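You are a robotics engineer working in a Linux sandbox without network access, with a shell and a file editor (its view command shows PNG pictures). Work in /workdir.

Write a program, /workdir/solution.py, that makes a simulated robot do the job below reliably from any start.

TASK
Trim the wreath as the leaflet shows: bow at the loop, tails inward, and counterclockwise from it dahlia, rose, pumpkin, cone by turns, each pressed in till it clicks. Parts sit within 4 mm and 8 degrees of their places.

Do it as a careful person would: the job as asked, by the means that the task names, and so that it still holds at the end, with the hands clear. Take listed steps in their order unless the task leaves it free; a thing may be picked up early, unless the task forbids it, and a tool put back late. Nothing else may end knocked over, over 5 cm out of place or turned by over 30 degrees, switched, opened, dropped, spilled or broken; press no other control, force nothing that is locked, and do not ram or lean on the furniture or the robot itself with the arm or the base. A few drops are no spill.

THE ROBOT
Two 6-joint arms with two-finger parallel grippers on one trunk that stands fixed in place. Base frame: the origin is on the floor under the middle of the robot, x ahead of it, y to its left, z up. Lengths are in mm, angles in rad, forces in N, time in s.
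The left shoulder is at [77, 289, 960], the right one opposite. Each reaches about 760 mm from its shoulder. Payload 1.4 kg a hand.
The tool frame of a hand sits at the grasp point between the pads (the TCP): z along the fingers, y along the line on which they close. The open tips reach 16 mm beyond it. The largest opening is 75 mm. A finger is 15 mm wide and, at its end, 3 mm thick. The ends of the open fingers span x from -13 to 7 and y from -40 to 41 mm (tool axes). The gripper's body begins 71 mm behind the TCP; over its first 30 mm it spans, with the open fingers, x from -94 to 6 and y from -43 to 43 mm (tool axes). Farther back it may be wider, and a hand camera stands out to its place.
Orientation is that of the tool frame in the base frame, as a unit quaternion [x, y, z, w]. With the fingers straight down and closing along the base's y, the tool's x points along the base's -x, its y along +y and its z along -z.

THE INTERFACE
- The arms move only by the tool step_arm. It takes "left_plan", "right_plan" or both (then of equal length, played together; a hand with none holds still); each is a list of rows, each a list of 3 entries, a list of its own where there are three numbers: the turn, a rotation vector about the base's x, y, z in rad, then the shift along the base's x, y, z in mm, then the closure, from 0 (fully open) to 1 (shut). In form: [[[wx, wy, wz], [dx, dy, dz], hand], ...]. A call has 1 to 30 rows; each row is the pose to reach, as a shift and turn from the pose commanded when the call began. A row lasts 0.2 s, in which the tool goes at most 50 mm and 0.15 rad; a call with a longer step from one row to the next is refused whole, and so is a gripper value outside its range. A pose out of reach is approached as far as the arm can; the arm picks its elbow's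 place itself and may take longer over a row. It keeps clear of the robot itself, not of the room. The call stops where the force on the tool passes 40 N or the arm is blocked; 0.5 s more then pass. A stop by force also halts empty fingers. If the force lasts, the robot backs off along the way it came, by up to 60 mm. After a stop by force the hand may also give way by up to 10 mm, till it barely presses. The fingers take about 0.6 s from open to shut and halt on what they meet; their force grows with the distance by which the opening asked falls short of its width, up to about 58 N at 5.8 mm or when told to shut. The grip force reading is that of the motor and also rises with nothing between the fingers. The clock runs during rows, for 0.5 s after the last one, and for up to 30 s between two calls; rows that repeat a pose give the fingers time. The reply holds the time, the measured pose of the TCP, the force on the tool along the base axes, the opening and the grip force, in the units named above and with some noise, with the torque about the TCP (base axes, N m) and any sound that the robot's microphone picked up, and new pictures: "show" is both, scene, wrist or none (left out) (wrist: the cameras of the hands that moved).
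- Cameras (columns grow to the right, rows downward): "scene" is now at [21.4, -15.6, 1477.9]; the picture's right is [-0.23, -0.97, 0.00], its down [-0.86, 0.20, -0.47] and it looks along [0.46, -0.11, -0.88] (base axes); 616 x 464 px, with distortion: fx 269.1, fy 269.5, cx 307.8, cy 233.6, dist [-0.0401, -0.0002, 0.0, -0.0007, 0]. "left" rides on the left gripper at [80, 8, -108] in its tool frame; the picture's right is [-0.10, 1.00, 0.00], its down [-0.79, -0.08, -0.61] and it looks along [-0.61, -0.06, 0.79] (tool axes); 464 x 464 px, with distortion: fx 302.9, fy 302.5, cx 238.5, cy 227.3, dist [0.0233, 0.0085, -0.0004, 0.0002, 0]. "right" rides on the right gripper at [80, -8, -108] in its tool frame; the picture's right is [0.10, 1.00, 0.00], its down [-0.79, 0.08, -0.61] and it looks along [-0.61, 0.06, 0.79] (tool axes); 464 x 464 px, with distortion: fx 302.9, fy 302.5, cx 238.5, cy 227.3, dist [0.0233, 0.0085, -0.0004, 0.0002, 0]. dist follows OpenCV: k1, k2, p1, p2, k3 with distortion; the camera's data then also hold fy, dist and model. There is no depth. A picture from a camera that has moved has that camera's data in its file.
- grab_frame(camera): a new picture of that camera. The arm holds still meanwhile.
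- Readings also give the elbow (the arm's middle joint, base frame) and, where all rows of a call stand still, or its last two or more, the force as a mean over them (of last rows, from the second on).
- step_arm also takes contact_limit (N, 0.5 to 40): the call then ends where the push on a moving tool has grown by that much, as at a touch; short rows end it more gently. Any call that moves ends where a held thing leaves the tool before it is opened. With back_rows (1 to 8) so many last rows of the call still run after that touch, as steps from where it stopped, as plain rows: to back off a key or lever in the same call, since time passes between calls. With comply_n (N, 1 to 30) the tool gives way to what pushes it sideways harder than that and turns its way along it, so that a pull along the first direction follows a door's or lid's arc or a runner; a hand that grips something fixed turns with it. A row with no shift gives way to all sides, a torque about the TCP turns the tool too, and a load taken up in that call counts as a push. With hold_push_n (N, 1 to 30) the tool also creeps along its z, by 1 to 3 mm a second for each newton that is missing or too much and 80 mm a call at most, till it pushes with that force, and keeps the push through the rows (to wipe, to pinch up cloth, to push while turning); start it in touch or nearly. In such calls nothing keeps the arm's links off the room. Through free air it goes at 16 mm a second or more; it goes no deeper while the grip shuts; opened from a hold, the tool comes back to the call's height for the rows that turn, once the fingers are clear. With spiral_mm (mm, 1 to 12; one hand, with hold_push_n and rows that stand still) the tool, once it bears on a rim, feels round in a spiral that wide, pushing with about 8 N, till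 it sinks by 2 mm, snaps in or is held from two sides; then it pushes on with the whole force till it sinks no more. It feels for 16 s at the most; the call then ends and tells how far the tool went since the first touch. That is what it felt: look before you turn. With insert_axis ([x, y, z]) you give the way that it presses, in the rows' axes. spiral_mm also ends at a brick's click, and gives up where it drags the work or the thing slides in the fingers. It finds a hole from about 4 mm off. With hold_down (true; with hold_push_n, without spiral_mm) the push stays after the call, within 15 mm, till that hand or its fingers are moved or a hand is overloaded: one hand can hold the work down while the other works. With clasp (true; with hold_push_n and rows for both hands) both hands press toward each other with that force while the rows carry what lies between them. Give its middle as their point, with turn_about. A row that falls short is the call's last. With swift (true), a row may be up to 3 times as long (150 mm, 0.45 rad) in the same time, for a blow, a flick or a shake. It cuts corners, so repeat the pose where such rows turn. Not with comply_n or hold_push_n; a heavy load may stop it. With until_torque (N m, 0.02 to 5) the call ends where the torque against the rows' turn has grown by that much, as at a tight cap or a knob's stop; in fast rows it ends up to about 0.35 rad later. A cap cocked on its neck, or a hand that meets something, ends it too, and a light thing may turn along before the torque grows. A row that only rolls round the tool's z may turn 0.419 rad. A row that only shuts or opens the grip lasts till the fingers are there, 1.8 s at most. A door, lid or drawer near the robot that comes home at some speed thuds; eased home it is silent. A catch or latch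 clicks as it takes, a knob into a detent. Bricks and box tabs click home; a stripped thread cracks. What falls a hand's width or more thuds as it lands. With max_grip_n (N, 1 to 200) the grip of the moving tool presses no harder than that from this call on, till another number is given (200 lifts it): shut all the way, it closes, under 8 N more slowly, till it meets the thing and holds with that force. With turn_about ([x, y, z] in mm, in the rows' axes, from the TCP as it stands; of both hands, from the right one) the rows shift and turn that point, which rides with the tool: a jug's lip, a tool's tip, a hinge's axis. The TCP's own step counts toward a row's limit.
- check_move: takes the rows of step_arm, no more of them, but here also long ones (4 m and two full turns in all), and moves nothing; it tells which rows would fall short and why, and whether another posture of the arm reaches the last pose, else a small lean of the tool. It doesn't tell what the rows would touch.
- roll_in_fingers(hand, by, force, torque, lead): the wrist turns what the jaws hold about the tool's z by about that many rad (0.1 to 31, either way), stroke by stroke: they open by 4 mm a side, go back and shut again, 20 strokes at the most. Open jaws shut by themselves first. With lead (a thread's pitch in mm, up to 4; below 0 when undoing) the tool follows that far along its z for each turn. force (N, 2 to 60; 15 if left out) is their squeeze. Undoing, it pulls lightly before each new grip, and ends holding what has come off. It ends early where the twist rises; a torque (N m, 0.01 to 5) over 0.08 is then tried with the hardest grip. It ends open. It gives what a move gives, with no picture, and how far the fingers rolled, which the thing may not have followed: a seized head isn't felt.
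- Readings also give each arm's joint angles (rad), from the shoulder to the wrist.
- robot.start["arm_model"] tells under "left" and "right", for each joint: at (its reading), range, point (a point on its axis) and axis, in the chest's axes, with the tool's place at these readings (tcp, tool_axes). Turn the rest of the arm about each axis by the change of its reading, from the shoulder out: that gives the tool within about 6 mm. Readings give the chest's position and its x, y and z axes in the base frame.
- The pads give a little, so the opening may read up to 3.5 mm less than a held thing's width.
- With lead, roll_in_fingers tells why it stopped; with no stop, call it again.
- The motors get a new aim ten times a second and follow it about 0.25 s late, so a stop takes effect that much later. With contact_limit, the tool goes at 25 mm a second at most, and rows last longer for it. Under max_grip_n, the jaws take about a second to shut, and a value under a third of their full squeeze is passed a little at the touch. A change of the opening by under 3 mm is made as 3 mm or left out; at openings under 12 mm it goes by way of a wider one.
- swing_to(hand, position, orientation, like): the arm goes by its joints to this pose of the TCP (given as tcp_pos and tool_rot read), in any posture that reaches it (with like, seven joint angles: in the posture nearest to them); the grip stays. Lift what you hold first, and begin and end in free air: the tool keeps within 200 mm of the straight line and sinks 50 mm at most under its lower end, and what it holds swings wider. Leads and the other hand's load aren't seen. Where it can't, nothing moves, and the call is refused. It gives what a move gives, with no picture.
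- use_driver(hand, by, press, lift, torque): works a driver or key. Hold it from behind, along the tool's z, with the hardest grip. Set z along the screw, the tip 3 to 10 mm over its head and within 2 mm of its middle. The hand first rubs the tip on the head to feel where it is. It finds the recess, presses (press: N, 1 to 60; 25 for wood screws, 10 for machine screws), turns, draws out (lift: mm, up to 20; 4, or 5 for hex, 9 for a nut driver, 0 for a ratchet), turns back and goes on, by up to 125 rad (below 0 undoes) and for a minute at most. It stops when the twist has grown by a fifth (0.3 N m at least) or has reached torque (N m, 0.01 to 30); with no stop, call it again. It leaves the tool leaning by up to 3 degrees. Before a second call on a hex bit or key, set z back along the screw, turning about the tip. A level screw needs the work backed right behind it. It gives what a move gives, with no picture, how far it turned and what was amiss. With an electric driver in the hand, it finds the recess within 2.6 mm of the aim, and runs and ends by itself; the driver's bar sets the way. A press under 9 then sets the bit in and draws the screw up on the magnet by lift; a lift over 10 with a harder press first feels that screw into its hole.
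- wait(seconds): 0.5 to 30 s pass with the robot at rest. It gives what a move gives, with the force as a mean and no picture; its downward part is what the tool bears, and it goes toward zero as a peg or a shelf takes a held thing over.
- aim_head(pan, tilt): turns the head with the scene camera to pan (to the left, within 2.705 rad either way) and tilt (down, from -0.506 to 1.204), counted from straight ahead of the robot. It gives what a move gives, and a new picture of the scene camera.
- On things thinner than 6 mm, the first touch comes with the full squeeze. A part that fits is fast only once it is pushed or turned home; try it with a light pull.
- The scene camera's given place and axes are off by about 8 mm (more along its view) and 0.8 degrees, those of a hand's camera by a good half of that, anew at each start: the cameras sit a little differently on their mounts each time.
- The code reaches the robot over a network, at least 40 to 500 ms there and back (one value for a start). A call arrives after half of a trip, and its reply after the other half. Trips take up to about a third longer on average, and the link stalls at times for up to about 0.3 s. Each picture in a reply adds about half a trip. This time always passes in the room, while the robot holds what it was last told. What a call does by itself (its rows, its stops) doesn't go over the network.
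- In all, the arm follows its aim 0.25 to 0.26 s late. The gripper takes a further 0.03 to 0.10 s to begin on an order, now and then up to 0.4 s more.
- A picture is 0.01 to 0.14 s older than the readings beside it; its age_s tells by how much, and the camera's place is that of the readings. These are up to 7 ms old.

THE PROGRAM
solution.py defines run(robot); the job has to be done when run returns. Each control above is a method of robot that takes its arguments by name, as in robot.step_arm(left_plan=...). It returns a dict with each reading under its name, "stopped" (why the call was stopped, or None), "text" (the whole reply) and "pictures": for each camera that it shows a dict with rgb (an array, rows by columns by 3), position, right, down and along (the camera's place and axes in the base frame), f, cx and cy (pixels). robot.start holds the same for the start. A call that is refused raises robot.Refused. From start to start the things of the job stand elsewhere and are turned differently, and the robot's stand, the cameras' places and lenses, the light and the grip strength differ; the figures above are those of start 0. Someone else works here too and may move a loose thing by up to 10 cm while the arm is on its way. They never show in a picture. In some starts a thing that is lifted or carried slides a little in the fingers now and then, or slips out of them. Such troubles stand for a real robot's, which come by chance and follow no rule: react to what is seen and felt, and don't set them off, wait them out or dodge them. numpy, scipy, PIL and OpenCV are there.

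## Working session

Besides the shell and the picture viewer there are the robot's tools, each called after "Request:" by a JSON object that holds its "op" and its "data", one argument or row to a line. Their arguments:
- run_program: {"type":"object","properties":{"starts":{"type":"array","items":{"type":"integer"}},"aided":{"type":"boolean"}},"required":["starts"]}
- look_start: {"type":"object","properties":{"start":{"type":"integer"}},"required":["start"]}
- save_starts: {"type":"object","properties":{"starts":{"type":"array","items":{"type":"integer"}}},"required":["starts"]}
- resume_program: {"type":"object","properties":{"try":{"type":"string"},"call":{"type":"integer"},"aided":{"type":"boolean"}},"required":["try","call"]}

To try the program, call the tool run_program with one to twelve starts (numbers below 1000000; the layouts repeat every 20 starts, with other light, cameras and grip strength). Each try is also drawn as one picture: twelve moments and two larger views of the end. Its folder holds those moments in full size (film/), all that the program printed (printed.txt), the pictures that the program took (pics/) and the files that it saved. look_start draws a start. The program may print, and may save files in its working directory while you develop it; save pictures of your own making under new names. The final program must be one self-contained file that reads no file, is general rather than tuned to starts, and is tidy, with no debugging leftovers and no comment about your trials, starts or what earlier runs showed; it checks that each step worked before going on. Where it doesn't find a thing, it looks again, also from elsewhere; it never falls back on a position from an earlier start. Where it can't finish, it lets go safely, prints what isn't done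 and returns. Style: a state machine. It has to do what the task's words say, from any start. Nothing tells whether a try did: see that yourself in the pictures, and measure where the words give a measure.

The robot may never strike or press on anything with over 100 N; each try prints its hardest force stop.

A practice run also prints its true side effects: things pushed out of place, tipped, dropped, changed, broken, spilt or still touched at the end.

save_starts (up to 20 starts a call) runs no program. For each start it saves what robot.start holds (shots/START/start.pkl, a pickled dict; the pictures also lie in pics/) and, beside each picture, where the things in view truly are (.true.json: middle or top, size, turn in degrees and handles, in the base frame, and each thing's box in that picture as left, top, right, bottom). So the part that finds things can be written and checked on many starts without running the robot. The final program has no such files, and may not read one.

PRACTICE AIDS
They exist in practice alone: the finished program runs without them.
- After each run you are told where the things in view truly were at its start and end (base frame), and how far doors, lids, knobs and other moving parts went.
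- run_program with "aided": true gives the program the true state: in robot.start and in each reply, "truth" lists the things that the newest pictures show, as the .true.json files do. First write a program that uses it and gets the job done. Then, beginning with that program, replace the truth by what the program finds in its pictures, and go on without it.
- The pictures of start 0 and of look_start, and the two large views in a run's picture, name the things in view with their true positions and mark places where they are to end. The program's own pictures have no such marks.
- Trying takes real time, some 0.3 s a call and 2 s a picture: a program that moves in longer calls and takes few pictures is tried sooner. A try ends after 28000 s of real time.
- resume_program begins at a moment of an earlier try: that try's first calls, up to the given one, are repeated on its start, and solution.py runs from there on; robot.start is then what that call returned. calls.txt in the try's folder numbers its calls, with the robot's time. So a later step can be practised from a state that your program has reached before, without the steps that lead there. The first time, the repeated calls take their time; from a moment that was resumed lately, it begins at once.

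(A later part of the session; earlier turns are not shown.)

```bash
cd /workdir && cp -r src tmp/src_024
python3 dev/sum.py 024 | cut -c1-220 | head -120; grep -h '^==' runs/024_start*/dev.txt | awk '{print $9}' | sort -n | tail -1
```

```text
024_start0 done 15 pecks 11141112111111111 | choose #2186 t 4178.90 cpu 438 mb 213 11:26:17
   #344 rose r(662,-48) t63/0 s262 <no rose is where one seemed to be  #346>
   #530 pumpkin r(555,-259) t112/112 s1889 Gr1.28/853 I(99,1) PASS1.65 I(41,1) PASS0.33 I(65,1) h7 c0.21 sl0.1 SET p1 F14.00 pumpkin r(280,-7) t0/0 s1579 Gr0.30/1589 I(77,1) h7 c0.19 sl0.3 DONE p1 F16.50
   #703 cone l(589,242) t95/92 s1734 Gl1.11/2036 I(63,2) PASS1.47 I(53,1) PASS0.16 I(68,1) h4 c0.02 sl0.4 DONE p1 F22.00
   #780 cone l(267,288) t82/82 s2039 Gl1.89/1276 I(75,1) PASS0.75 I(58,2) h16 c0.27 sl0.7 <the cone didn't find its hole  #820> I(57,2) h16 c0.29 sl0.1 <the cone didn't find its hole  #879> I(58,2) PASS1.21 I(65,1) PASS0
   #998 cone l(402,39) t0/0 s1720 Gl0.10/1787 <the cone is stuck  #1013>
   #1027 <BOARD MOVED [-4.  4. -0.] #1027> cone l(399,43) t0/0 s1670 Gl0.12/1666 I(10,4) I(18,3) I(18,3) h8 c0.11 {#1072 stopped in row 4 (left hand): the arm was blocked; the commanded pose is now the measured } <the le
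   #1181 cone l(629,190) t40/6 s1475 Gl1.29/1111 <the cone is stuck  #1195>
   #1209 cone l(623,190) t42/6 s1456 Gl1.14/1651 <the cone is stuck  #1223>
   #1237 <BOARD MOVED [ 0. -8.  0.] #1237> cone l(620,191) t47/6 s1529 Gl1.37/1697 <the cone is stuck  #1251>
   #1266 cone l(616,192) t46/6 s1474 Gl1.33/1131 <the way to the cone is blocked  #1277>
   #1286 cone l(619,189) t0/6 s1158 <no cone is where one seemed to be  #1289>
   #1304 cone l(555,53) t0/6 s1501 Gr1.02/1488 <the way to the cone is blocked  #1319>
   #1329 cone l(554,56) t0/6 s1375 <no cone is where one seemed to be  #1332>
   #1347 cone l(319,54) t89/89 s2388 Gl2.09/1411 I(58,1) PASS3.31 I(63,2) PASS2.16 {#1391 left hand out of reach, approached as far as the arm can: row 15 (row 15: the arm would me} {#1392 left hand out of reach, approac
   #1461 <BOARD MOVED [-21.6 -28.3  -0. ] #1461> <BOARD MOVED [  4.  -11.9   0. ] #1461> cone l(618,191) t0/6 s1215 <no cone is where one seemed to be  #1463>
   #1476 cone l(554,56) t0/6 s1461 <no cone is where one seemed to be  #1478>
   #1492 cone l(500,264) t118/6 s321 Gl2.02/-1044 <the cone is no longer there  #1500>
   #1505 cone l(499,264) t118/6 s523 Gl2.02/-1193 {#1522 stopped in row 2 (left hand): the force on the tool passed its limit at 40 N (the readings} <the way to the cone is blocked  #1514>
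   #1524 <BOARD MOVED [ 0. 28.  0.] #1524> <BOARD MOVED [ 80.  104.   -0.6] #1524> cone l(459,83) t58/0 s1156 Gl1.11/1339 <the way to the cone is blocked  #1537>
   #1546 bow r(386,-464) t2/None s3281 Gr1.71/2936 I(21,0) PASS1.90 I(5,0) I(17,0) I(42,0) PASS0.80 I(34,0) h0 c0.18 sl0.8 unseen <the ring's holes aren't where they were  #1619> I(35,0) h0 c0.17 sl0.8 unseen <the ring's
   #1682 bow l(270,54) t33/None s3392 Gl0.75/2764 I(53,0) h0 c0.80 sl0.3 unseen <the ring's holes aren't where they were  #1708> I(33,0) h0 c0.62 sl0.2 unseen <the ring's holes aren't where they were  #1721> I(34,0) h0 c
   #1797 bow l(263,66) t25/None s3671 Gl0.82/3711 I(43,0) PASS1.83 <cannot reshape array of size 0 into shape (0,newaxis,3) Traceb #1838> <cannot reshape array of size 0 into shape (0,newaxis,3) Traceb #1846> <cannot res
   #1879 bow l(262,67) t179/None s4518 Gl1.44/4122 I(71,0) PASS0.74 I(37,0) h0 c0.09 sl0.4 unseen <the ring's holes aren't where they were  #1922> I(37,0) h0 c0.09 sl0.6 unseen <the ring's holes aren't where they were  #
   #2000 bow l(266,58) t25/None s3445 Gr0.91/3526 I(61,0) h0 c0.19 sl1.0 unseen <the ring's holes aren't where they were  #2028> I(42,0) h0 c0.17 sl0.5 unseen <the ring's holes aren't where they were  #2041> I(42,0) h0 c
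   #2074 bow r(537,-256) t56/None s2968 Gr1.29/1874 I(40,0) h0 c1.06 sl0.2 unseen <the ring's holes aren't where they were  #2097> I(37,0) h0 c1.07 sl0.2 unseen <the ring's holes aren't where they were  #2110> I(40,0) h0
024_start11 done 17 pecks 11111111112421111 | choose #1059 t 2192.90 cpu 182 mb 213 10:37:13
   #183 dahlia l(414,453) t59/60 s917 Gl0.97/351 I(71,1) h5 c0.56 sl0.2 SET p1 F14.00 dahlia l(348,209) t0/0 s599 TAMP DONE F22.00
   #278 rose l(217,377) t0/0 s1482 Gl1.12/1164 I(46,3) I(92,2) h2 c0.23 sl2.2 <the rose has slid in the fingers  #310> I(45,3) I(92,2) h2 c0.25 sl1.6 DONE p1 F22.00
   #383 rose l(680,260) t92/0 s1089 <no rose is where one seemed to be  #385>
   #398 rose l(669,120) t64/0 s208 <no rose is where one seemed to be  #400>
   #501 pumpkin l(218,306) t57/57 s1870 Gl3.87/1101 I(57,1) PASS0.46 I(79,1) h15 c0.10 sl0.2 DONE p1 F22.00
   #561 pumpkin r(554,-198) t64/65 s1600 Gr2.52/706 I(76,1) PASS1.66 I(25,1) PASS0.27 I(60,1) h7 c0.19 sl0.3 DONE p2 F22.00
   #747 cone l(656,399) t85/82 s2074 Gl1.22/1544 I(46,2) I(90,1) PASS1.40 I(61,1) PASS0.20 I(73,1) h8 c0.09 sl0.6 DONE p1 F22.00
   #882 cone r(291,-321) t90/89 s2504 Gr1.10/1225 I(96,1) PASS1.36 I(44,2) I(48,2) PASS0.05 I(69,1) h12 c0.01 sl0.8 DONE p1 F22.00
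   #963 bow r(393,-332) t1/None s3324 Gr1.95/3061 I(36,1) PASS2.90 I(28,0) PASS1.37 I(86,0) h0 c0.81 sl0.2 SET p1 F22.00 bow r(525,77) t0/None s3487 TAMP DONE F22.00
024_start16 done 16 pecks 121111111111111111 | choose #1382 t 2386.90 cpu 256 mb 214 10:42:08
   #71 dahlia l(762,460) t0/0 s881 Glinf <the dahlia is out of reach  #78>
   #212 dahlia l(762,459) t0/0 s954 Glinf <the dahlia is out of reach  #220>
   #222 dahlia l(762,459) t0/0 s940 Glinf <the dahlia is out of reach  #230>
   #232 dahlia l(763,459) t0/0 s987 Glinf <the dahlia is out of reach  #241>
   #242 dahlia l(762,460) t0/0 s970 Glinf <the dahlia is out of reach  #251>
   #253 dahlia l(762,459) t0/0 s877 Glinf <the dahlia is out of reach  #261>
   #262 dahlia l(762,460) t0/0 s904 Glinf <the dahlia is out of reach  #271>
   #272 dahlia l(762,460) t0/0 s911 Glinf <the dahlia is out of reach  #280>
   #282 dahlia l(761,459) t0/0 s935 Glinf <the dahlia is out of reach  #290>
   #292 dahlia l(762,459) t0/0 s908 Glinf <the dahlia is out of reach  #300>
   #302 dahlia l(762,460) t0/0 s888 Glinf <the dahlia is out of reach  #310>
   #312 dahlia l(762,460) t0/0 s893 Glinf <the dahlia is out of reach  #320>
   #321 dahlia l(762,460) t0/0 s913 Glinf <the dahlia is out of reach  #331>
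   #333 dahlia l(762,460) t0/0 s903 Glinf <the dahlia is out of reach  #341>
   #342 dahlia l(762,460) t0/0 s893 Glinf <the dahlia is out of reach  #351>
   #476 rose l(789,176) t112/0 s158 <no rose is where one seemed to be  #478>
   #494 rose l(806,268) t62/0 s563 <no rose is where one seemed to be  #496>
   #512 rose l(810,319) t87/0 s915 <no rose is where one seemed to be  #514>
   #571 pumpkin l(534,444) t60/60 s1594 Gl1.80/1746 I(37,2) PASS1.49 I(48,2) PASS0.34 I(74,1) h3 c0.17 sl0.2 DONE p1 F22.00
   #649 pumpkin r(728,-156) t58/57 s2141 Gr1.94/1095 I(116,1) PASS1.64 I(48,1) PASS0.31 I(95,1) h11 c0.18 sl0.3 DONE p1 F22.00
   #735 pumpkin r(548,-402) t60/60 s1992 Gr5.73/1233 I(44,2) PASS1.65 I(59,1) PASS0.41 I(84,1) h15 c0.11 sl1.3 {#817 stopped in row 14 (right hand): the arm was blocked; the commanded pose is now the measure} SET p1 F28.
   #844 pumpkin r(617,-46) t105/0 s1233 Gr1.21/1557 I(80,1) h15 c0.86 sl0.8 SET p1 F28.00 pumpkin r(610,-53) t0/21 s1074 Gr0.34/804 <the pumpkin is stuck  #905>
   #1027 cone r(539,-250) t0/0 s2207 Gr0.17/1923 I(87,1) h16 c0.14 sl0.2 <the right hand didn't get through  #1054> <BOARD MOVED [ -8.1 -36.   -0.4] #1062> I(78,1) h16 c0.15 sl0.4 DONE p1 F22.00
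   #1132 cone l(314,430) t99/99 s2194 Gl1.12/871 I(91,1) PASS1.38 I(39,1) PASS0.11 I(74,1) h8 c0.01 sl1.0 DONE p1 F22.00
   #1210 bow r(497,-327) t3/None s3257 Gr2.68/3000 I(80,0) PASS2.87 I(22,0) PASS1.51 I(91,0) h0 c0.92 sl0.2 SET p1 F22.00 bow r(622,56) t34/None s3639 Gl3.19/3240 I(43,0) PASS1.97 I(95,0) h0 c1.22 sl0.3 SET p1 F22.00 bow
024_start17 done 17 pecks 11111331111111112 | choose #1000 t 1881.80 cpu 155 mb 214 10:30:34
   #59 dahlia r(239,-310) t0/0 s866 Gr0.57/857 I(38,3) I(86,2) h13 c0.36 sl1.4 <the dahlia didn't find its hole  #86> I(50,2) h13 c0.28 sl0.4 DONE p1 F22.00
   #654 cone r(283,-214) t0/0 s1985 Gr0.06/1531 I(66,1) h12 c0.02 sl0.6 SET p1 F28.00 cone r(378,-84) t0/0 s2062 TAMP DONE F22.00
   #720 cone r(593,-417) t84/0 s1887 Gr2.24/498 I(90,1) PASS1.48 I(44,1) PASS0.18 I(72,1) h16 c0.11 sl0.3 DONE p1 F22.00
   #798 cone l(596,244) t95/96 s1275 Gl1.23/-545 <the cone is no longer there  #806>
   #854 cone l(596,244) t97/96 s1236 Gl1.36/385 I(105,1) PASS1.40 I(50,1) PASS0.10 I(56,1) h8 c0.02 sl1.1 DONE p1 F22.00
   #929 bow r(445,-387) t1/None s3378 Gr1.25/3672 I(74,0) h0 c0.87 sl0.5 SET p2 F22.00 bow r(554,21) t0/None s3745 TAMP DONE F22.00
024_start2 done 17 pecks 11211121111111212 | choose #1048 t 1924.60 cpu 172 mb 214 10:32:38
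   #63 dahlia r(256,-342) t0/0 s995 Gr0.27/-1530 <the dahlia is no longer there  #76>
   #530 pumpkin r(588,-268) t60/60 s1577 Gr1.29/1966 I(45,2) PASS1.57 I(41,1) PASS0.39 I(78,1) h15 c0.19 sl0.1 DONE p1 F22.00
   #612 pumpkin r(457,-457) t58/57 s1712 Gr2.79/1265 I(64,1) h7 c0.49 sl0.1 SET p1 F14.00 pumpkin r(294,90) t0/0 s1645 TAMP DONE F22.00
   #674 cone l(558,355) t89/89 s2405 Gl1.17/1535 I(102,1) PASS1.49 I(59,1) PASS0.14 I(74,1) h4 c0.03 sl0.4 DONE p1 F22.00
   #936 bow r(396,-351) t3/None s3160 Gr2.23/3332 I(49,1) PASS3.10 I(32,0) PASS1.39 I(56,0) h0 c0.92 sl0.1 SET p2 F22.00 bow r(538,-5) t1/None s3728 TAMP DONE F22.00
024_start4 done 16 pecks 1131111111111112 | choose #1147 t 2090.20 cpu 212 mb 213 10:35:12
   #149 dahlia r(756,-350) t0/0 s961 Grinf <the dahlia is out of reach  #157>
   #208 dahlia r(756,-350) t0/0 s960 Grinf <the dahlia is out of reach  #216>
   #217 dahlia r(755,-351) t0/0 s896 Grinf <the dahlia is out of reach  #226>
   #227 dahlia r(756,-350) t0/0 s958 Grinf <the dahlia is out of reach  #235>
   #236 dahlia r(756,-350) t0/0 s971 Grinf <the dahlia is out of reach  #244>
   #245 dahlia r(755,-350) t0/0 s956 Grinf <the dahlia is out of reach  #253>
   #254 dahlia r(755,-350) t0/0 s981 Grinf <the dahlia is out of reach  #262>
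   #263 dahlia r(756,-350) t0/0 s992 Grinf <the dahlia is out of reach  #271>
   #272 dahlia r(756,-350) t0/0 s977 Grinf <the dahlia is out of reach  #281>
   #282 dahlia r(756,-350) t0/0 s967 Grinf <the dahlia is out of reach  #290>
   #291 dahlia r(756,-350) t0/0 s963 Grinf <the dahlia is out of reach  #300>
   #301 dahlia r(756,-350) t0/0 s958 Grinf <the dahlia is out of reach  #309>
   #310 dahlia r(756,-350) t0/0 s945 Grinf <the dahlia is out of reach  #318>
   #319 dahlia r(754,-350) t0/0 s917 Grinf <the dahlia is out of reach  #328>
   #329 dahlia r(756,-350) t0/0 s975 Grinf <the dahlia is out of reach  #338>
   #424 rose l(298,355) t0/0 s1408 Gl0.12/967 {#441 heard: thud', 'stopped in row 4 (left hand): the held thing left the tool; the commanded p} <the rose has slipped out of the fingers  #440>
   #442 rose l(750,140) t100/0 s291 <no rose is where one seemed to be  #445>
   #503 rose l(306,336) t68/68 s1459 Gl1.82/1065 I(43,5) I(96,2) PASS1.80 I(51,3) I(61,2) I(68,2) PASS0.44 I(63,1) h14 c0.42 sl0.2 DONE p1 F22.00
   #687 pumpkin r(655,-327) t59/60 s1997 Gr1.64/1360 I(116,1) PASS1.63 I(48,1) PASS0.34 I(89,1) h15 c0.20 sl0.1 DONE p1 F22.00
   #765 pumpkin r(284,-411) t58/57 s1817 Gr0.42/1046 I(93,1) h7 c0.23 sl0.4 SET p1 F14.00 pumpkin r(335,16) t0/0 s1713 TAMP DONE F22.00
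   #1037 bow r(480,-498) t2/None s3887 Gr2.56/71 I(82,0) PASS2.66 I(39,0) PASS1.34 I(71,0) h0 c0.79 sl0.1 SET p2 F22.00 bow r(594,-15) t0/None s3289 TAMP DONE F22.00
024_start5 done 17 pecks 11111111211611111 | choose #1114 t 2044.20 cpu 175 mb 213 10:35:01
   #349 rose l(721,108) t68/0 s563 <no rose is where one seemed to be  #351>
   #458 pumpkin r(461,-457) t59/57 s2092 Gr3.55/1718 I(52,2) PASS1.56 I(75,1) PASS0.23 I(63,1) h15 c0.11 sl0.3 DONE p1 F22.00
   #535 pumpkin r(739,-312) t58/57 s1637 Gr3.23/1085 <the way to the pumpkin is blocked  #543>
   #552 pumpkin l(267,229) t124/124 s1889 Gl1.66/1000 I(48,1) PASS0.54 I(85,1) h7 c0.28 sl0.1 SET p1 F14.00 pumpkin r(329,76) t0/0 s1622 TAMP DONE F22.00
   #634 pumpkin r(728,-303) t62/60 s1712 Gr3.15/1389 I(55,2) PASS1.96 I(55,1) PASS0.80 I(88,1) h3 c0.63 sl0.3 DONE p6 F22.00
   #741 cone r(320,-226) t0/0 s2005 Gr0.05/1822 I(79,1) h12 c0.01 sl3.4 <the cone has slid in the fingers  #769> I(80,1) h12 c0.02 sl4.9 <the cone has slid in the fingers  #783> I(79,1) h12 c0.01 sl4.6 <the cone has slid
   #854 cone l(689,355) t82/82 s2373 Gl2.26/1432 <the fingers missed the cone  #862>
   #993 cone l(699,351) t83/82 s2082 Gl2.73/644 {#1012 stopped in row 14 (left hand): the arm was blocked; the commanded pose is now the measured} <the left hand didn't get through  #1011> I(83,1) h16 c0.18 sl0.5 DONE p1
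   #1035 bow r(622,-405) t24/None s3053 Gr2.83/3252 I(67,0) PASS2.17 I(95,0) h0 c1.07 sl0.2 SET p1 F22.00 bow l(582,3) t0/None s3859 TAMP DONE F22.00
024_start6 done 17 pecks 121111111111121111 | choose #1080 t 2018.30 cpu 175 mb 214 10:34:31
   #62 dahlia r(214,-379) t0/0 s1116 Gr1.35/996 I(34,4) I(76,2) PASS1.48 I(44,2) PASS0.41 I(87,1) h13 c0.58 sl0.2 DONE p1 F22.00
   #237 dahlia r(564,-329) t56/60 s1161 Gr1.38/482 I(79,1) PASS1.47 I(25,2) PASS0.37 I(88,1) h1 c0.39 sl0.1 DONE p1 F22.00
   #562 pumpkin r(524,-406) t59/57 s1967 Gr1.44/1132 I(92,1) PASS1.50 I(45,1) PASS0.32 I(77,1) h15 c0.20 sl0.2 DONE p1 F22.00
   #640 pumpkin r(586,-260) t58/57 s1835 Gr1.23/1648 I(110,1) PASS1.78 I(34,1) PASS0.47 I(73,1) h7 c0.33 sl0.1 SET p1 F14.00 pumpkin r(267,59) t0/0 s1945 Gr0.38/1481 I(62,1) h7 c0.17 sl0.2 DONE p1 F22.00
   #869 cone l(273,352) t89/89 s1257 Gl1.43/-397 <the cone is no longer there  #877>
   #882 cone l(573,227) t93/89 s741 Gl1.14/1317 I(66,2) PASS1.46 I(56,1) PASS0.20 I(79,1) h8 c0.07 sl0.7 DONE p1 F22.00
   #998 bow r(289,-482) t24/None s3764 Gr1.34/3514 I(45,0) PASS1.49 I(83,0) h0 c1.21 sl0.2 SET p1 F22.00 bow l(521,3) t0/None s4022 TAMP DONE F22.00
024_start7 done 17 pecks 21111111121112112 | choose #1033 t 1959.40 cpu 160 mb 214 10:31:22
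   #64 dahlia r(483,-314) t63/60 s1010 Gr1.75/753 I(31,3) I(79,1) PASS1.58 I(34,2) PASS0.40 I(91,1) h13 c0.50 sl0.1 DONE p2 F22.00
   #350 rose l(774,138) t94/0 s549 <no rose is where one seemed to be  #352>
   #367 rose l(760,282) t90/0 s877 <no rose is where one seemed to be  #369>
   #421 rose l(762,234) t72/0 s441 <no rose is where one seemed to be  #423>
214
```

View /workdir/runs/024_start0/film.png

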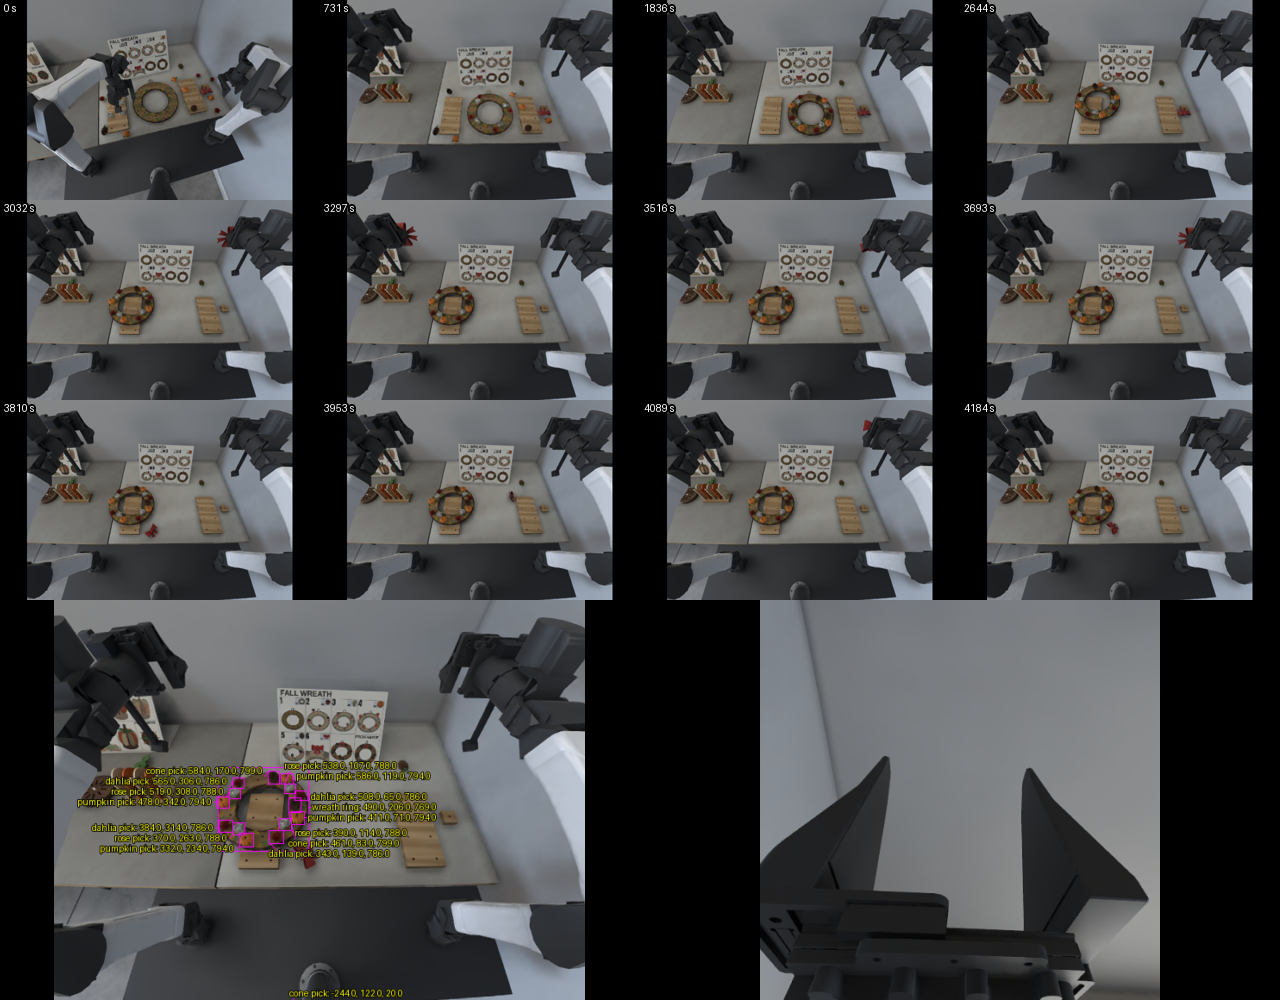

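```bash
cd /workdir && python3 dev/sum.py 024_start0 | sed -n 5,7p; python3 dev/sum.py 024_start9 | grep -v Grinf| grep -v Glinf; python3 dev/sum.py 024_start16 | tail -5;  python3 dev/sum.py 024_start5 | tail -4
```

```text
   #780 cone l(267,288) t82/82 s2039 Gl1.89/1276 I(75,1) PASS0.75 I(58,2) h16 c0.27 sl0.7 <the cone didn't find its hole  #820> I(57,2) h16 c0.29 sl0.1 <the cone didn't find its hole  #879> I(58,2) PASS1.21 I(65,1) PASS0.15 I(82,1) h16 c0.07 sl0.2 DONE p1 F22.00
   #998 cone l(402,39) t0/0 s1720 Gl0.10/1787 <the cone is stuck  #1013>
   #1027 <BOARD MOVED [-4.  4. -0.] #1027> cone l(399,43) t0/0 s1670 Gl0.12/1666 I(10,4) I(18,3) I(18,3) h8 c0.11 {#1072 stopped in row 4 (left hand): the arm was blocked; the commanded pose is now the measured } <the left hand didn't get through  #1068> {#1074 heard: pop, thud, thud, thud} <BOARD MOVED [-120.   120.    -0.7] #1072> <BOARD MOVED [-44.  120.    0.7] #1072> I(76,1) PASS2.59 I(36,2) I(44,2) PASS1.30 I(46,2) I(99,1) h8 c1.27 sl5.5 unseen <the ring's holes aren't where they were  #1122> I(43,2) I(102,1) h8 c1.12 sl1.1 unseen <the ring's holes aren't where they were  #1139> I(44,2) I(106,1) h8 c1.07 sl5.0 unseen <the ring's holes aren't where they were  #1155> I(42,2) I(105,1) h8 c1.03 sl1.8 unseen <the ring's holes aren't where they were  #1171> LAY_DOWN#1176
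024_start9 done 16 pecks 1121112411111211 | choose #1204 t 2139.90 cpu 238 mb 213 10:36:03
   #504 pumpkin r(523,-220) t124/57 s670 Gr1.77/1725 <the fingers missed the pumpkin  #518>
   #530 pumpkin r(696,-203) t67/57 s1429 Gr1.62/1821 I(42,4) I(84,3) I(82,3) h11 c1.87 sl0.5 <the pumpkin didn't find its hole  #567> I(39,4) I(80,3) I(78,3) PASS1.53 I(37,2) PASS0.39 I(54,2) h11 c0.33 sl0.5 DONE p4 F22.00
   #733 pumpkin r(716,-418) t57/57 s1701 Gr3.39/1615 <the pumpkin is stuck  #741>
   #801 pumpkin r(725,-433) t59/60 s1797 Gr4.62/1632 I(92,1) PASS1.49 I(31,1) PASS0.15 I(73,1) h7 c0.08 sl0.1 DONE p1 F22.00
   #1085 bow r(593,-504) t3/None s3969 Gr2.68/4358 I(56,0) h0 c0.92 sl0.2 unseen <the ring's holes aren't where they were  #1114> I(58,0) h0 c0.91 sl0.2 unseen <the ring's holes aren't where they were  #1128> I(55,0) h0 c0.92 sl0.2 unseen <the ring's holes aren't where they were  #1143> I(56,0) h0 c0.93 sl0.1 unseen <the ring's holes aren't where they were  #1156> I(58,0) h0 c0.91 sl0.1 SET p1 F22.00 bow r(624,-23) t0/None s3393 TAMP DONE F22.00
   #735 pumpkin r(548,-402) t60/60 s1992 Gr5.73/1233 I(44,2) PASS1.65 I(59,1) PASS0.41 I(84,1) h15 c0.11 sl1.3 {#817 stopped in row 14 (right hand): the arm was blocked; the commanded pose is now the measure} SET p1 F28.00 pumpkin r(616,-45) t89/0 s1128 Gr1.17/1477 <the way to the pumpkin is blocked  #835>
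   #844 pumpkin r(617,-46) t105/0 s1233 Gr1.21/1557 I(80,1) h15 c0.86 sl0.8 SET p1 F28.00 pumpkin r(610,-53) t0/21 s1074 Gr0.34/804 <the pumpkin is stuck  #905>
   #1027 cone r(539,-250) t0/0 s2207 Gr0.17/1923 I(87,1) h16 c0.14 sl0.2 <the right hand didn't get through  #1054> <BOARD MOVED [ -8.1 -36.   -0.4] #1062> I(78,1) h16 c0.15 sl0.4 DONE p1 F22.00
   #1132 cone l(314,430) t99/99 s2194 Gl1.12/871 I(91,1) PASS1.38 I(39,1) PASS0.11 I(74,1) h8 c0.01 sl1.0 DONE p1 F22.00
   #1210 bow r(497,-327) t3/None s3257 Gr2.68/3000 I(80,0) PASS2.87 I(22,0) PASS1.51 I(91,0) h0 c0.92 sl0.2 SET p1 F22.00 bow r(622,56) t34/None s3639 Gl3.19/3240 I(43,0) PASS1.97 I(95,0) h0 c1.22 sl0.3 SET p1 F22.00 bow r(640,52) t0/None s3067 TAMP DONE F22.00
   #741 cone r(320,-226) t0/0 s2005 Gr0.05/1822 I(79,1) h12 c0.01 sl3.4 <the cone has slid in the fingers  #769> I(80,1) h12 c0.02 sl4.9 <the cone has slid in the fingers  #783> I(79,1) h12 c0.01 sl4.6 <the cone has slid in the fingers  #796> I(80,1) h12 c0.01 sl4.5 <the cone has slid in the fingers  #809> I(82,1) h12 c0.01 sl5.0 <the cone has slid in the fingers  #823> I(81,1) h12 c0.01 sl4.2 DONE p1 F22.00
   #854 cone l(689,355) t82/82 s2373 Gl2.26/1432 <the fingers missed the cone  #862>
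   #993 cone l(699,351) t83/82 s2082 Gl2.73/644 {#1012 stopped in row 14 (left hand): the arm was blocked; the commanded pose is now the measured} <the left hand didn't get through  #1011> I(83,1) h16 c0.18 sl0.5 DONE p1 F22.00
   #1035 bow r(622,-405) t24/None s3053 Gr2.83/3252 I(67,0) PASS2.17 I(95,0) h0 c1.07 sl0.2 SET p1 F22.00 bow l(582,3) t0/None s3859 TAMP DONE F22.00
```

```bash
cd /workdir && awk '/^== insert #8(0|1)/,/#1075/' runs/024_start0/dev.txt | grep -v -e 'wait' -e grab_frame | cut -c1-170 | grep -v '^   #' | head -150
```

```text
(no output)
```

```bash
cd /workdir && awk '/^== examine #780/,/^== choose #1/' runs/024_start0/dev.txt | grep -v '^   #' | cut -c1-200 | head -90
```

```text
(no output)
```

```bash
cd /workdir && grep -n -e 'spots' -e '^DONE' -e '^SET' runs/024_start0/dev.txt | sed -n 22,42p | cut -c1-200; cat src/k_spot.py
```

```text
662:DONE 15 pecks 1 room 10.45 tip [ -3.1  -1.3 -14.3]
669:spots [([215.0, 151.0], 0.9), ([549.0, -257.0], 0.86), ([480.0, -173.0], 0.51), ([297.0, -167.0], 0.45), ([480.0, -205.0], 0.35)]
719:DONE 3 pecks 1 room 7.13 tip [ -0.5  -0.8 -14.4]
726:spots [([549.0, -257.0], 0.86), ([476.0, -175.0], 0.43), ([448.0, 34.0], 0.35), ([293.0, -167.0], 0.33), ([330.0, -209.0], 0.31)]
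830:SET 7 pecks 1 room 9.79 tip [ -3.7  -5.1 -13.4]
887:DONE 7 pecks 1 room 7.57 tip [  0.5  -1.1 -14.7]
894:spots [([272.0, -312.0], 0.98), ([581.0, 235.0], 0.93), ([263.0, 281.0], 0.92), ([667.0, -356.0], 0.46), ([239.0, -93.0], 0.39), ([456.0, -4.0], 0.38)]
953:DONE 12 pecks 1 room 15.09 tip [ -0.8   0.8 -14.4]
960:spots [([581.0, 235.0], 0.94), ([261.0, 281.0], 0.93), ([667.0, -358.0], 0.45), ([376.0, -223.0], 0.41), ([354.0, -171.0], 0.39), ([454.0, -2.0], 0.39)]
1058:DONE 4 pecks 1 room 15.78 tip [ -1.6  -2.3 -14.5]
1065:spots [([263.0, 281.0], 0.93), ([392.0, 20.0], 0.48), ([428.0, 20.0], 0.41), ([456.0, -4.0], 0.41), ([667.0, -358.0], 0.41), ([239.0, -91.0], 0.37)]
1180:SETBACK the cone didn't find its hole 
1261:SETBACK the cone didn't find its hole 
1346:DONE 16 pecks 1 room 15.24 tip [ -0.6   0.3 -14.2]
1353:spots [([388.0, 26.0], 0.51), ([358.0, -169.0], 0.44), ([454.0, -2.0], 0.44), ([667.0, -356.0], 0.43), ([491.0, -135.0], 0.42), ([241.0, -89.0], 0.38)]
1385:SETBACK the cone is stuck 
1392:spots [([388.0, 30.0], 0.59), ([484.0, -133.0], 0.45), ([450.0, 2.0], 0.44), ([368.0, -217.0], 0.43), ([667.0, -356.0], 0.43), ([480.0, -46.0], 0.36)]
1448:SETBACK the left hand didn't get through 
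1526:SETBACK the ring's holes aren't where they were 
1552:SETBACK the ring's holes aren't where they were 
1577:SETBACK the ring's holes aren't where they were 
# ---------------------------------------------------------------- spotting parts from afar

SPOT_Z = 770.0
LOOP = np.array([186.0, 0.0, -10.0])


@dataclass(eq=False)
class Spot:
    """Where a part seems to be, and how much the place looks like it."""
    part: Part
    score: float


def likely_part(view, kind, xy, sockets):
    """A part that shows at this place of the plan: upright in a hole if there is one, else on the table."""
    pixel = view.project(lift([xy], SPOT_Z))
    misses = norm(sockets[:, :2] - view.at_height(pixel, BOARD_Z - RACK_DEPTH + kind.waist)[0, :2])
    if kind.round and misses.min() < 11:
        return Part(kind, Pose(sockets[misses.argmin()] - RACK_DEPTH * UP, np.eye(3)))
    return Part(kind, Pose(view.at_height(pixel, TABLE_Z + 26)[0] - kind.waist * UP, np.eye(3)))


def disc_mean(plan, radius):
    kernel = disc(int(radius / CELL)).astype(np.float32)
    return cv2.filter2D(plan.astype(np.float32), -1, kernel / kernel.sum())


def speckle(image):
    """How much the brightness of plain grey pixels varies in every direction, as among a rose's petals."""
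    smooth = blur(image, 0.5)
    plain = (np.ptp(smooth, axis=2) < 0.085 * (smooth.sum(2) + 0.06)) & (smooth[..., 1] > 0.33)
    plain = cv2.erode(plain.astype(np.float32), np.ones((3, 3), np.uint8))
    light = np.log(smooth.mean(2) + 0.05)
    slopes = [np.tanh(slope / 0.08) * plain for slope in np.gradient(light - cv2.medianBlur(light, 5))]
    xx, xy, yy = (blur(a * b, 2.6) for a, b in itertools.combinations_with_replacement(slopes, 2))
    return np.sqrt(np.maximum((xx + yy) / 2 - np.hypot((xx - yy) / 2, xy), 0))


def kind_plans(view, white):
    """For each kind, a plan of the table that nears 1 where the picture has a blob like it."""
    image = view.rgb.astype(np.float32) / np.float32(white)
    top = from_above(view, image, SPOT_Z)
    maps = {name: np.clip(2 * sure - 1, 0, 1) for name, sure in colour_maps(top).items()}
    plans = {kind: disc_mean(maps[kind.colour], 16) - 0.8 * np.maximum(disc_mean(maps[kind.colour], 44) - 0.25, 0)
             for kind in (DAHLIA, PUMPKIN, CONE)}
    coloured = disc_mean(np.maximum.reduce([maps[kind.colour] for kind in plans]), 34)
    plans[ROSE] = 2.4 * disc_mean(from_above(view, speckle(image), SPOT_Z), 14) - 0.2 - np.maximum(coloured - 0.1, 0)
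    plans[BOW] = 2 * disc_mean(maps["red"] * soft(top[..., 2] / (top[..., 0] + 0.02) - 0.33, 0.12), 44)
    return plans


def spot_parts(view, white, room, sockets, known):
    """Blobs that look like parts, apart from the known ones."""
    plans = kind_plans(view, white)
    rays = lift(GRID, SPOT_Z) - view.pose.pos
    free = (GRID[..., 0] > room.front - 10) & (GRID[..., 1] > room.wall) & (GRID[..., 1] < room.left)
    free &= view.inside(view.project(lift(GRID, SPOT_Z)), 4)
    for back in (0.0, 0.05, 0.1, 0.2, 0.3):
        x, y = np.moveaxis(in_plan(room.leaflet, GRID - back * rays[..., :2]), -1, 0)
        free &= (np.abs(y) > LEAFLET_WIDTH / 2 + 14) | (x < -6 - back * rays[..., 2] * LEAFLET_RISE[0] / LEAFLET_RISE[2])
    for place in view.at_height(view.project([room.ring.pose().place(LOOP), *(part.middle for part in known)]), SPOT_Z):
        free &= norm(GRID - place[:2]) > 28
    spots = []
    for kind in (BOW, PUMPKIN, DAHLIA, CONE, ROSE):
        plan = blur(plans[kind].astype(np.float32), 1.5) * free
        tops = np.argwhere((plan > 0.3) & (plan == cv2.dilate(plan, disc(10))))
        for index in sorted(map(tuple, tops), key=lambda index: -plan[index]):
            if free[index] and (kind is not DAHLIA or plans[BOW][index] < 0.35):
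                spots.append(Spot(likely_part(view, kind, GRID[index], sockets), plan[index]))
                free &= (norm(GRID - GRID[index]) > 26) | (plan[index] < 0.45)
    return spots
```

```bash
cd /workdir && sed -n 1100,1450p runs/024_start0/dev.txt | grep -v '^   #' | cut -c1-190
```

```text
  giver pushed 0.13
== inspect #812 t 1515.30 cpu 125 mb 213 10:23:35
INSPECT right w 39.00 middle [-1.4  1.6  5.6] axis [ 0.1 -1.8 -9.8] tip moved [-2.4  9.  -0.3] score 1101.85 head 0.35 stem 57.76 doubt 1.85 1.34
  seat cost 0.27
== insert #820 t 1529.80 cpu 126 mb 213 10:23:57
SEAT 16 cost 0.27 z [ 1.8 -0.2 -9.8]
  holes [16  0 23 24 17] True moved [ 0.6 -1.8  0. ] slid 0.73
PECK [-0.   0.1  2.8] [-0.1  0.7 -1.3] surface 0.00 [-0.5  0.   3.2]
PECK [-1.1 -0.6  0.8] [-1.  -0.1 -1.3] surface -1.30 [-0.1  0.3  3.9]
PECK [ 0.6 -0.8  3.1] [ 2.5  0.2 -1.7] surface -1.30 [-1.2  0.   3.3]
PECK [0.2 1.6 1.3] [ 1.2  3.1 -1.4] surface -1.30 [-0.9 -0.7  3.5]
PECK [-0.5 -2.7  1.8] [ 0.8 -1.9 -1.1] surface -1.33 [1.4 1.5 5.5]
PECK [-2.1  0.4 -0.2] [-2.6  0.9 -1.5] surface -1.30 [ 0.1 -0.6  4.5]
PECK [1.2 1.  0.6] [ 1.8  1.1 -1.5] surface -1.33 [-1.4 -0.9  3.8]
PECK [-0.7  2.   2.7] [ 0.1  3.1 -1.4] surface -1.36 [-0.8 -0.3  3.4]
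PECK [-1.9 -1.6  0.9] [-1.2 -1.  -1.4] surface -1.40 [-1.1 -0.3  3.7]
PECK [ 2.5 -2.1 -0.3] [ 2.2 -1.6 -1.5] surface -1.42 [0.2 0.3 5.9]
SETBACK the cone didn't find its hole 
== recover #869 t 1601.40 cpu 126 mb 213 10:25:55
== inspect #873 t 1608.10 cpu 127 mb 213 10:26:04
INSPECT right w 39.00 middle [-1.7  1.2  5.6] axis [ 0.3 -1.6 -9.9] tip moved [-1.  -1.1  0. ] score 1146.06 head 0.26 stem 56.81 doubt 2.05 1.39
  seat cost 1.79
== insert #879 t 1619.50 cpu 129 mb 213 10:26:21
SEAT 16 cost 0.29 z [ 1.6 -0.2 -9.9]
  holes [16  0 23 24] True moved [-0.  -0.3  0. ] slid 0.15
PECK [-1.2 -0.   2.2] [-0.   1.  -1.3] surface 0.00 [-0.9  0.1  4.9]
PECK [ 1.6 -0.3  2.5] [ 1.4 -0.2 -1.5] surface -1.34 [-1.2  0.   6.9]
PECK [-0.1 -1.2  0.4] [-0.5 -1.3 -1.1] surface -1.41 [-0.5  0.   3.7]
PECK [-1.1  2.9  0.4] [-1.2  2.5 -1.4] surface -1.34 [-1.  -0.6  3.2]
PECK [1.4 0.7 0.3] [ 1.   0.9 -1.1] surface -1.39 [-0.3  0.   4.3]
PECK [ 0.3 -2.1  2.8] [ 2.4 -1.4 -1.2] surface -1.34 [0.6 0.  5.8]
PECK [-3.2  0.2  1.1] [-1.9  1.4 -1.3] surface -1.28 [ 0.1 -0.3  4.3]
PECK [ 0.  -1.2  3.6] [ 1.1 -0.6 -1.6] surface -1.32 [-0.8 -0.3  4.7]
PECK [0.3 1.8 0.4] [-0.  3. -2.] surface -1.33 [-2.  -0.5  5.4]
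PECK [-2.6 -1.3  3. ] [-1.3 -0.1 -1.5] surface -1.34 [-0.3  0.8  3.6]
SETBACK the cone didn't find its hole 
== recover #932 t 1697.90 cpu 130 mb 213 10:28:11
== inspect #936 t 1704.80 cpu 132 mb 213 10:28:22
INSPECT right w 38.90 middle [-1.8  1.3  5.6] axis [ 0.4 -1.6 -9.9] tip moved [-0.3  0.2 -0. ] score 1148.55 head 0.25 stem 57.94 doubt 2.03 1.39
  seat cost 3.31
== hand_over #942 t 1717.10 cpu 135 mb 213 10:28:40
PASS right cost 1.21 width 41.00 axis in taker [6.4 0.  7.7] giver z [ 5.   8.  -3.4] taker z [-3.  -8.3 -4.7]
  giver pushed 0.18
== inspect #953 t 1741.70 cpu 135 mb 213 10:29:08
INSPECT left w 37.30 middle [ 1.4 -0.3  5.5] axis [ 6.7 -0.2  7.5] tip moved [-0.3  0.7  2.3] score 952.03 head 0.21 stem 65.18 doubt 1.49 1.44
  seat cost inf
== hand_over #962 t 1758.80 cpu 137 mb 213 10:29:34
PASS left cost 0.15 width 41.00 axis in taker [-6.4  0.  -7.7] giver z [ 6.3 -7.  -3.4] taker z [-2.1  8.6 -4.7]
  giver pushed 0.16
== inspect #974 t 1784.40 cpu 137 mb 213 10:30:07
INSPECT right w 38.90 middle [-1.6  0.4  6.8] axis [-6.6 -0.4 -7.5] tip moved [1.1 1.9 0.7] score 1200.15 head 0.36 stem 81.57 doubt 1.09 1.22
  seat cost 0.07
== insert #982 t 1802.50 cpu 138 mb 213 10:30:32
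SEAT 16 cost 0.07 z [ 1.8  6.4 -7.5]
  holes [16  0 17] True moved [0.3 0.4 0. ] slid 0.20
PECK [-0.3  0.2  2.5] [-0.9 -0.3 -6.7] surface 0.00 [0.6 1.5 1. ]
PRESS 22.00 slant 0.15 lag 103.61 [ -0.8   0.4 -14.2] [-0.4  0.1 -1.1]
DONE 16 pecks 1 room 15.24 tip [ -0.6   0.3 -14.2]
== choose #998 t 1832.50 cpu 138 mb 213 10:31:20
spots [([388.0, 26.0], 0.51), ([358.0, -169.0], 0.44), ([454.0, -2.0], 0.44), ([667.0, -356.0], 0.43), ([491.0, -135.0], 0.42), ([241.0, -89.0], 0.38)]
== examine #1000 t 1835.80 cpu 141 mb 213 10:31:27
EXAMINE cone left [402.4  39.  783.7] tilt 0.03 score 1719.86 head 0.49 stem 13.05 true ([403.0, 34.0, 779.0], 0, -119.0)
== pick #1013 t 1860.00 cpu 144 mb 213 10:31:52
GRASP left cost 0.10 [400.   38.1 788. ] z [ 4.7  1.7 -8.7] open 61.00 axis in hand [-5.  -0.  -8.7]
  last look 1787.35
SETBACK the cone is stuck 
== recover #1026 t 1877.10 cpu 144 mb 213 10:32:15
== choose #1027 t 1878.40 cpu 144 mb 213 10:32:16
BOARD MOVED [-4.  4. -0.]
spots [([388.0, 30.0], 0.59), ([484.0, -133.0], 0.45), ([450.0, 2.0], 0.44), ([368.0, -217.0], 0.43), ([667.0, -356.0], 0.43), ([480.0, -46.0], 0.36)]
== examine #1029 t 1881.80 cpu 147 mb 213 10:32:23
EXAMINE cone left [398.6  42.7 783.7] tilt 0.04 score 1670.31 head 0.48 stem 11.32 true ([401.0, 38.0, 779.0], 0, -120.0)
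== pick #1042 t 1906.50 cpu 151 mb 213 10:32:52
GRASP left cost 0.12 [396.3  43.6 788.1] z [ 4.7 -1.7 -8.7] open 61.00 axis in hand [-5.   0.  -8.7]
  last look 1665.72
== inspect #1052 t 1921.90 cpu 151 mb 213 10:33:15
INSPECT left w 41.90 middle [-0.7  0.5  1.4] axis [-5.4 -1.2 -8.3] tip moved [ 3.5  5.5 -3.9] score -233.49 head 0.25 stem 9.77 doubt 3.55 1.78
INSPECT left w 41.80 middle [1.4 2.7 1.5] axis [-6.1 -1.5 -7.8] tip moved [ 5.1  3.4 -2.3] score -25.16 head 0.15 stem 17.85 doubt 2.63 1.68
INSPECT left w 41.70 middle [1.6 1.1 0.6] axis [-6.4 -1.8 -7.5] tip moved [ 1.4 -0.3 -2.2] score -9.30 head 0.13 stem 18.45 doubt 2.69 1.52
  seat cost 0.11
== insert #1068 t 1950.60 cpu 157 mb 213 10:35:09
SEAT 8 cost 0.11 z [-3.2 -5.9 -7.5]
SETBACK the left hand didn't get through 
== recover #1072 t 1962.60 cpu 158 mb 213 10:35:37
```

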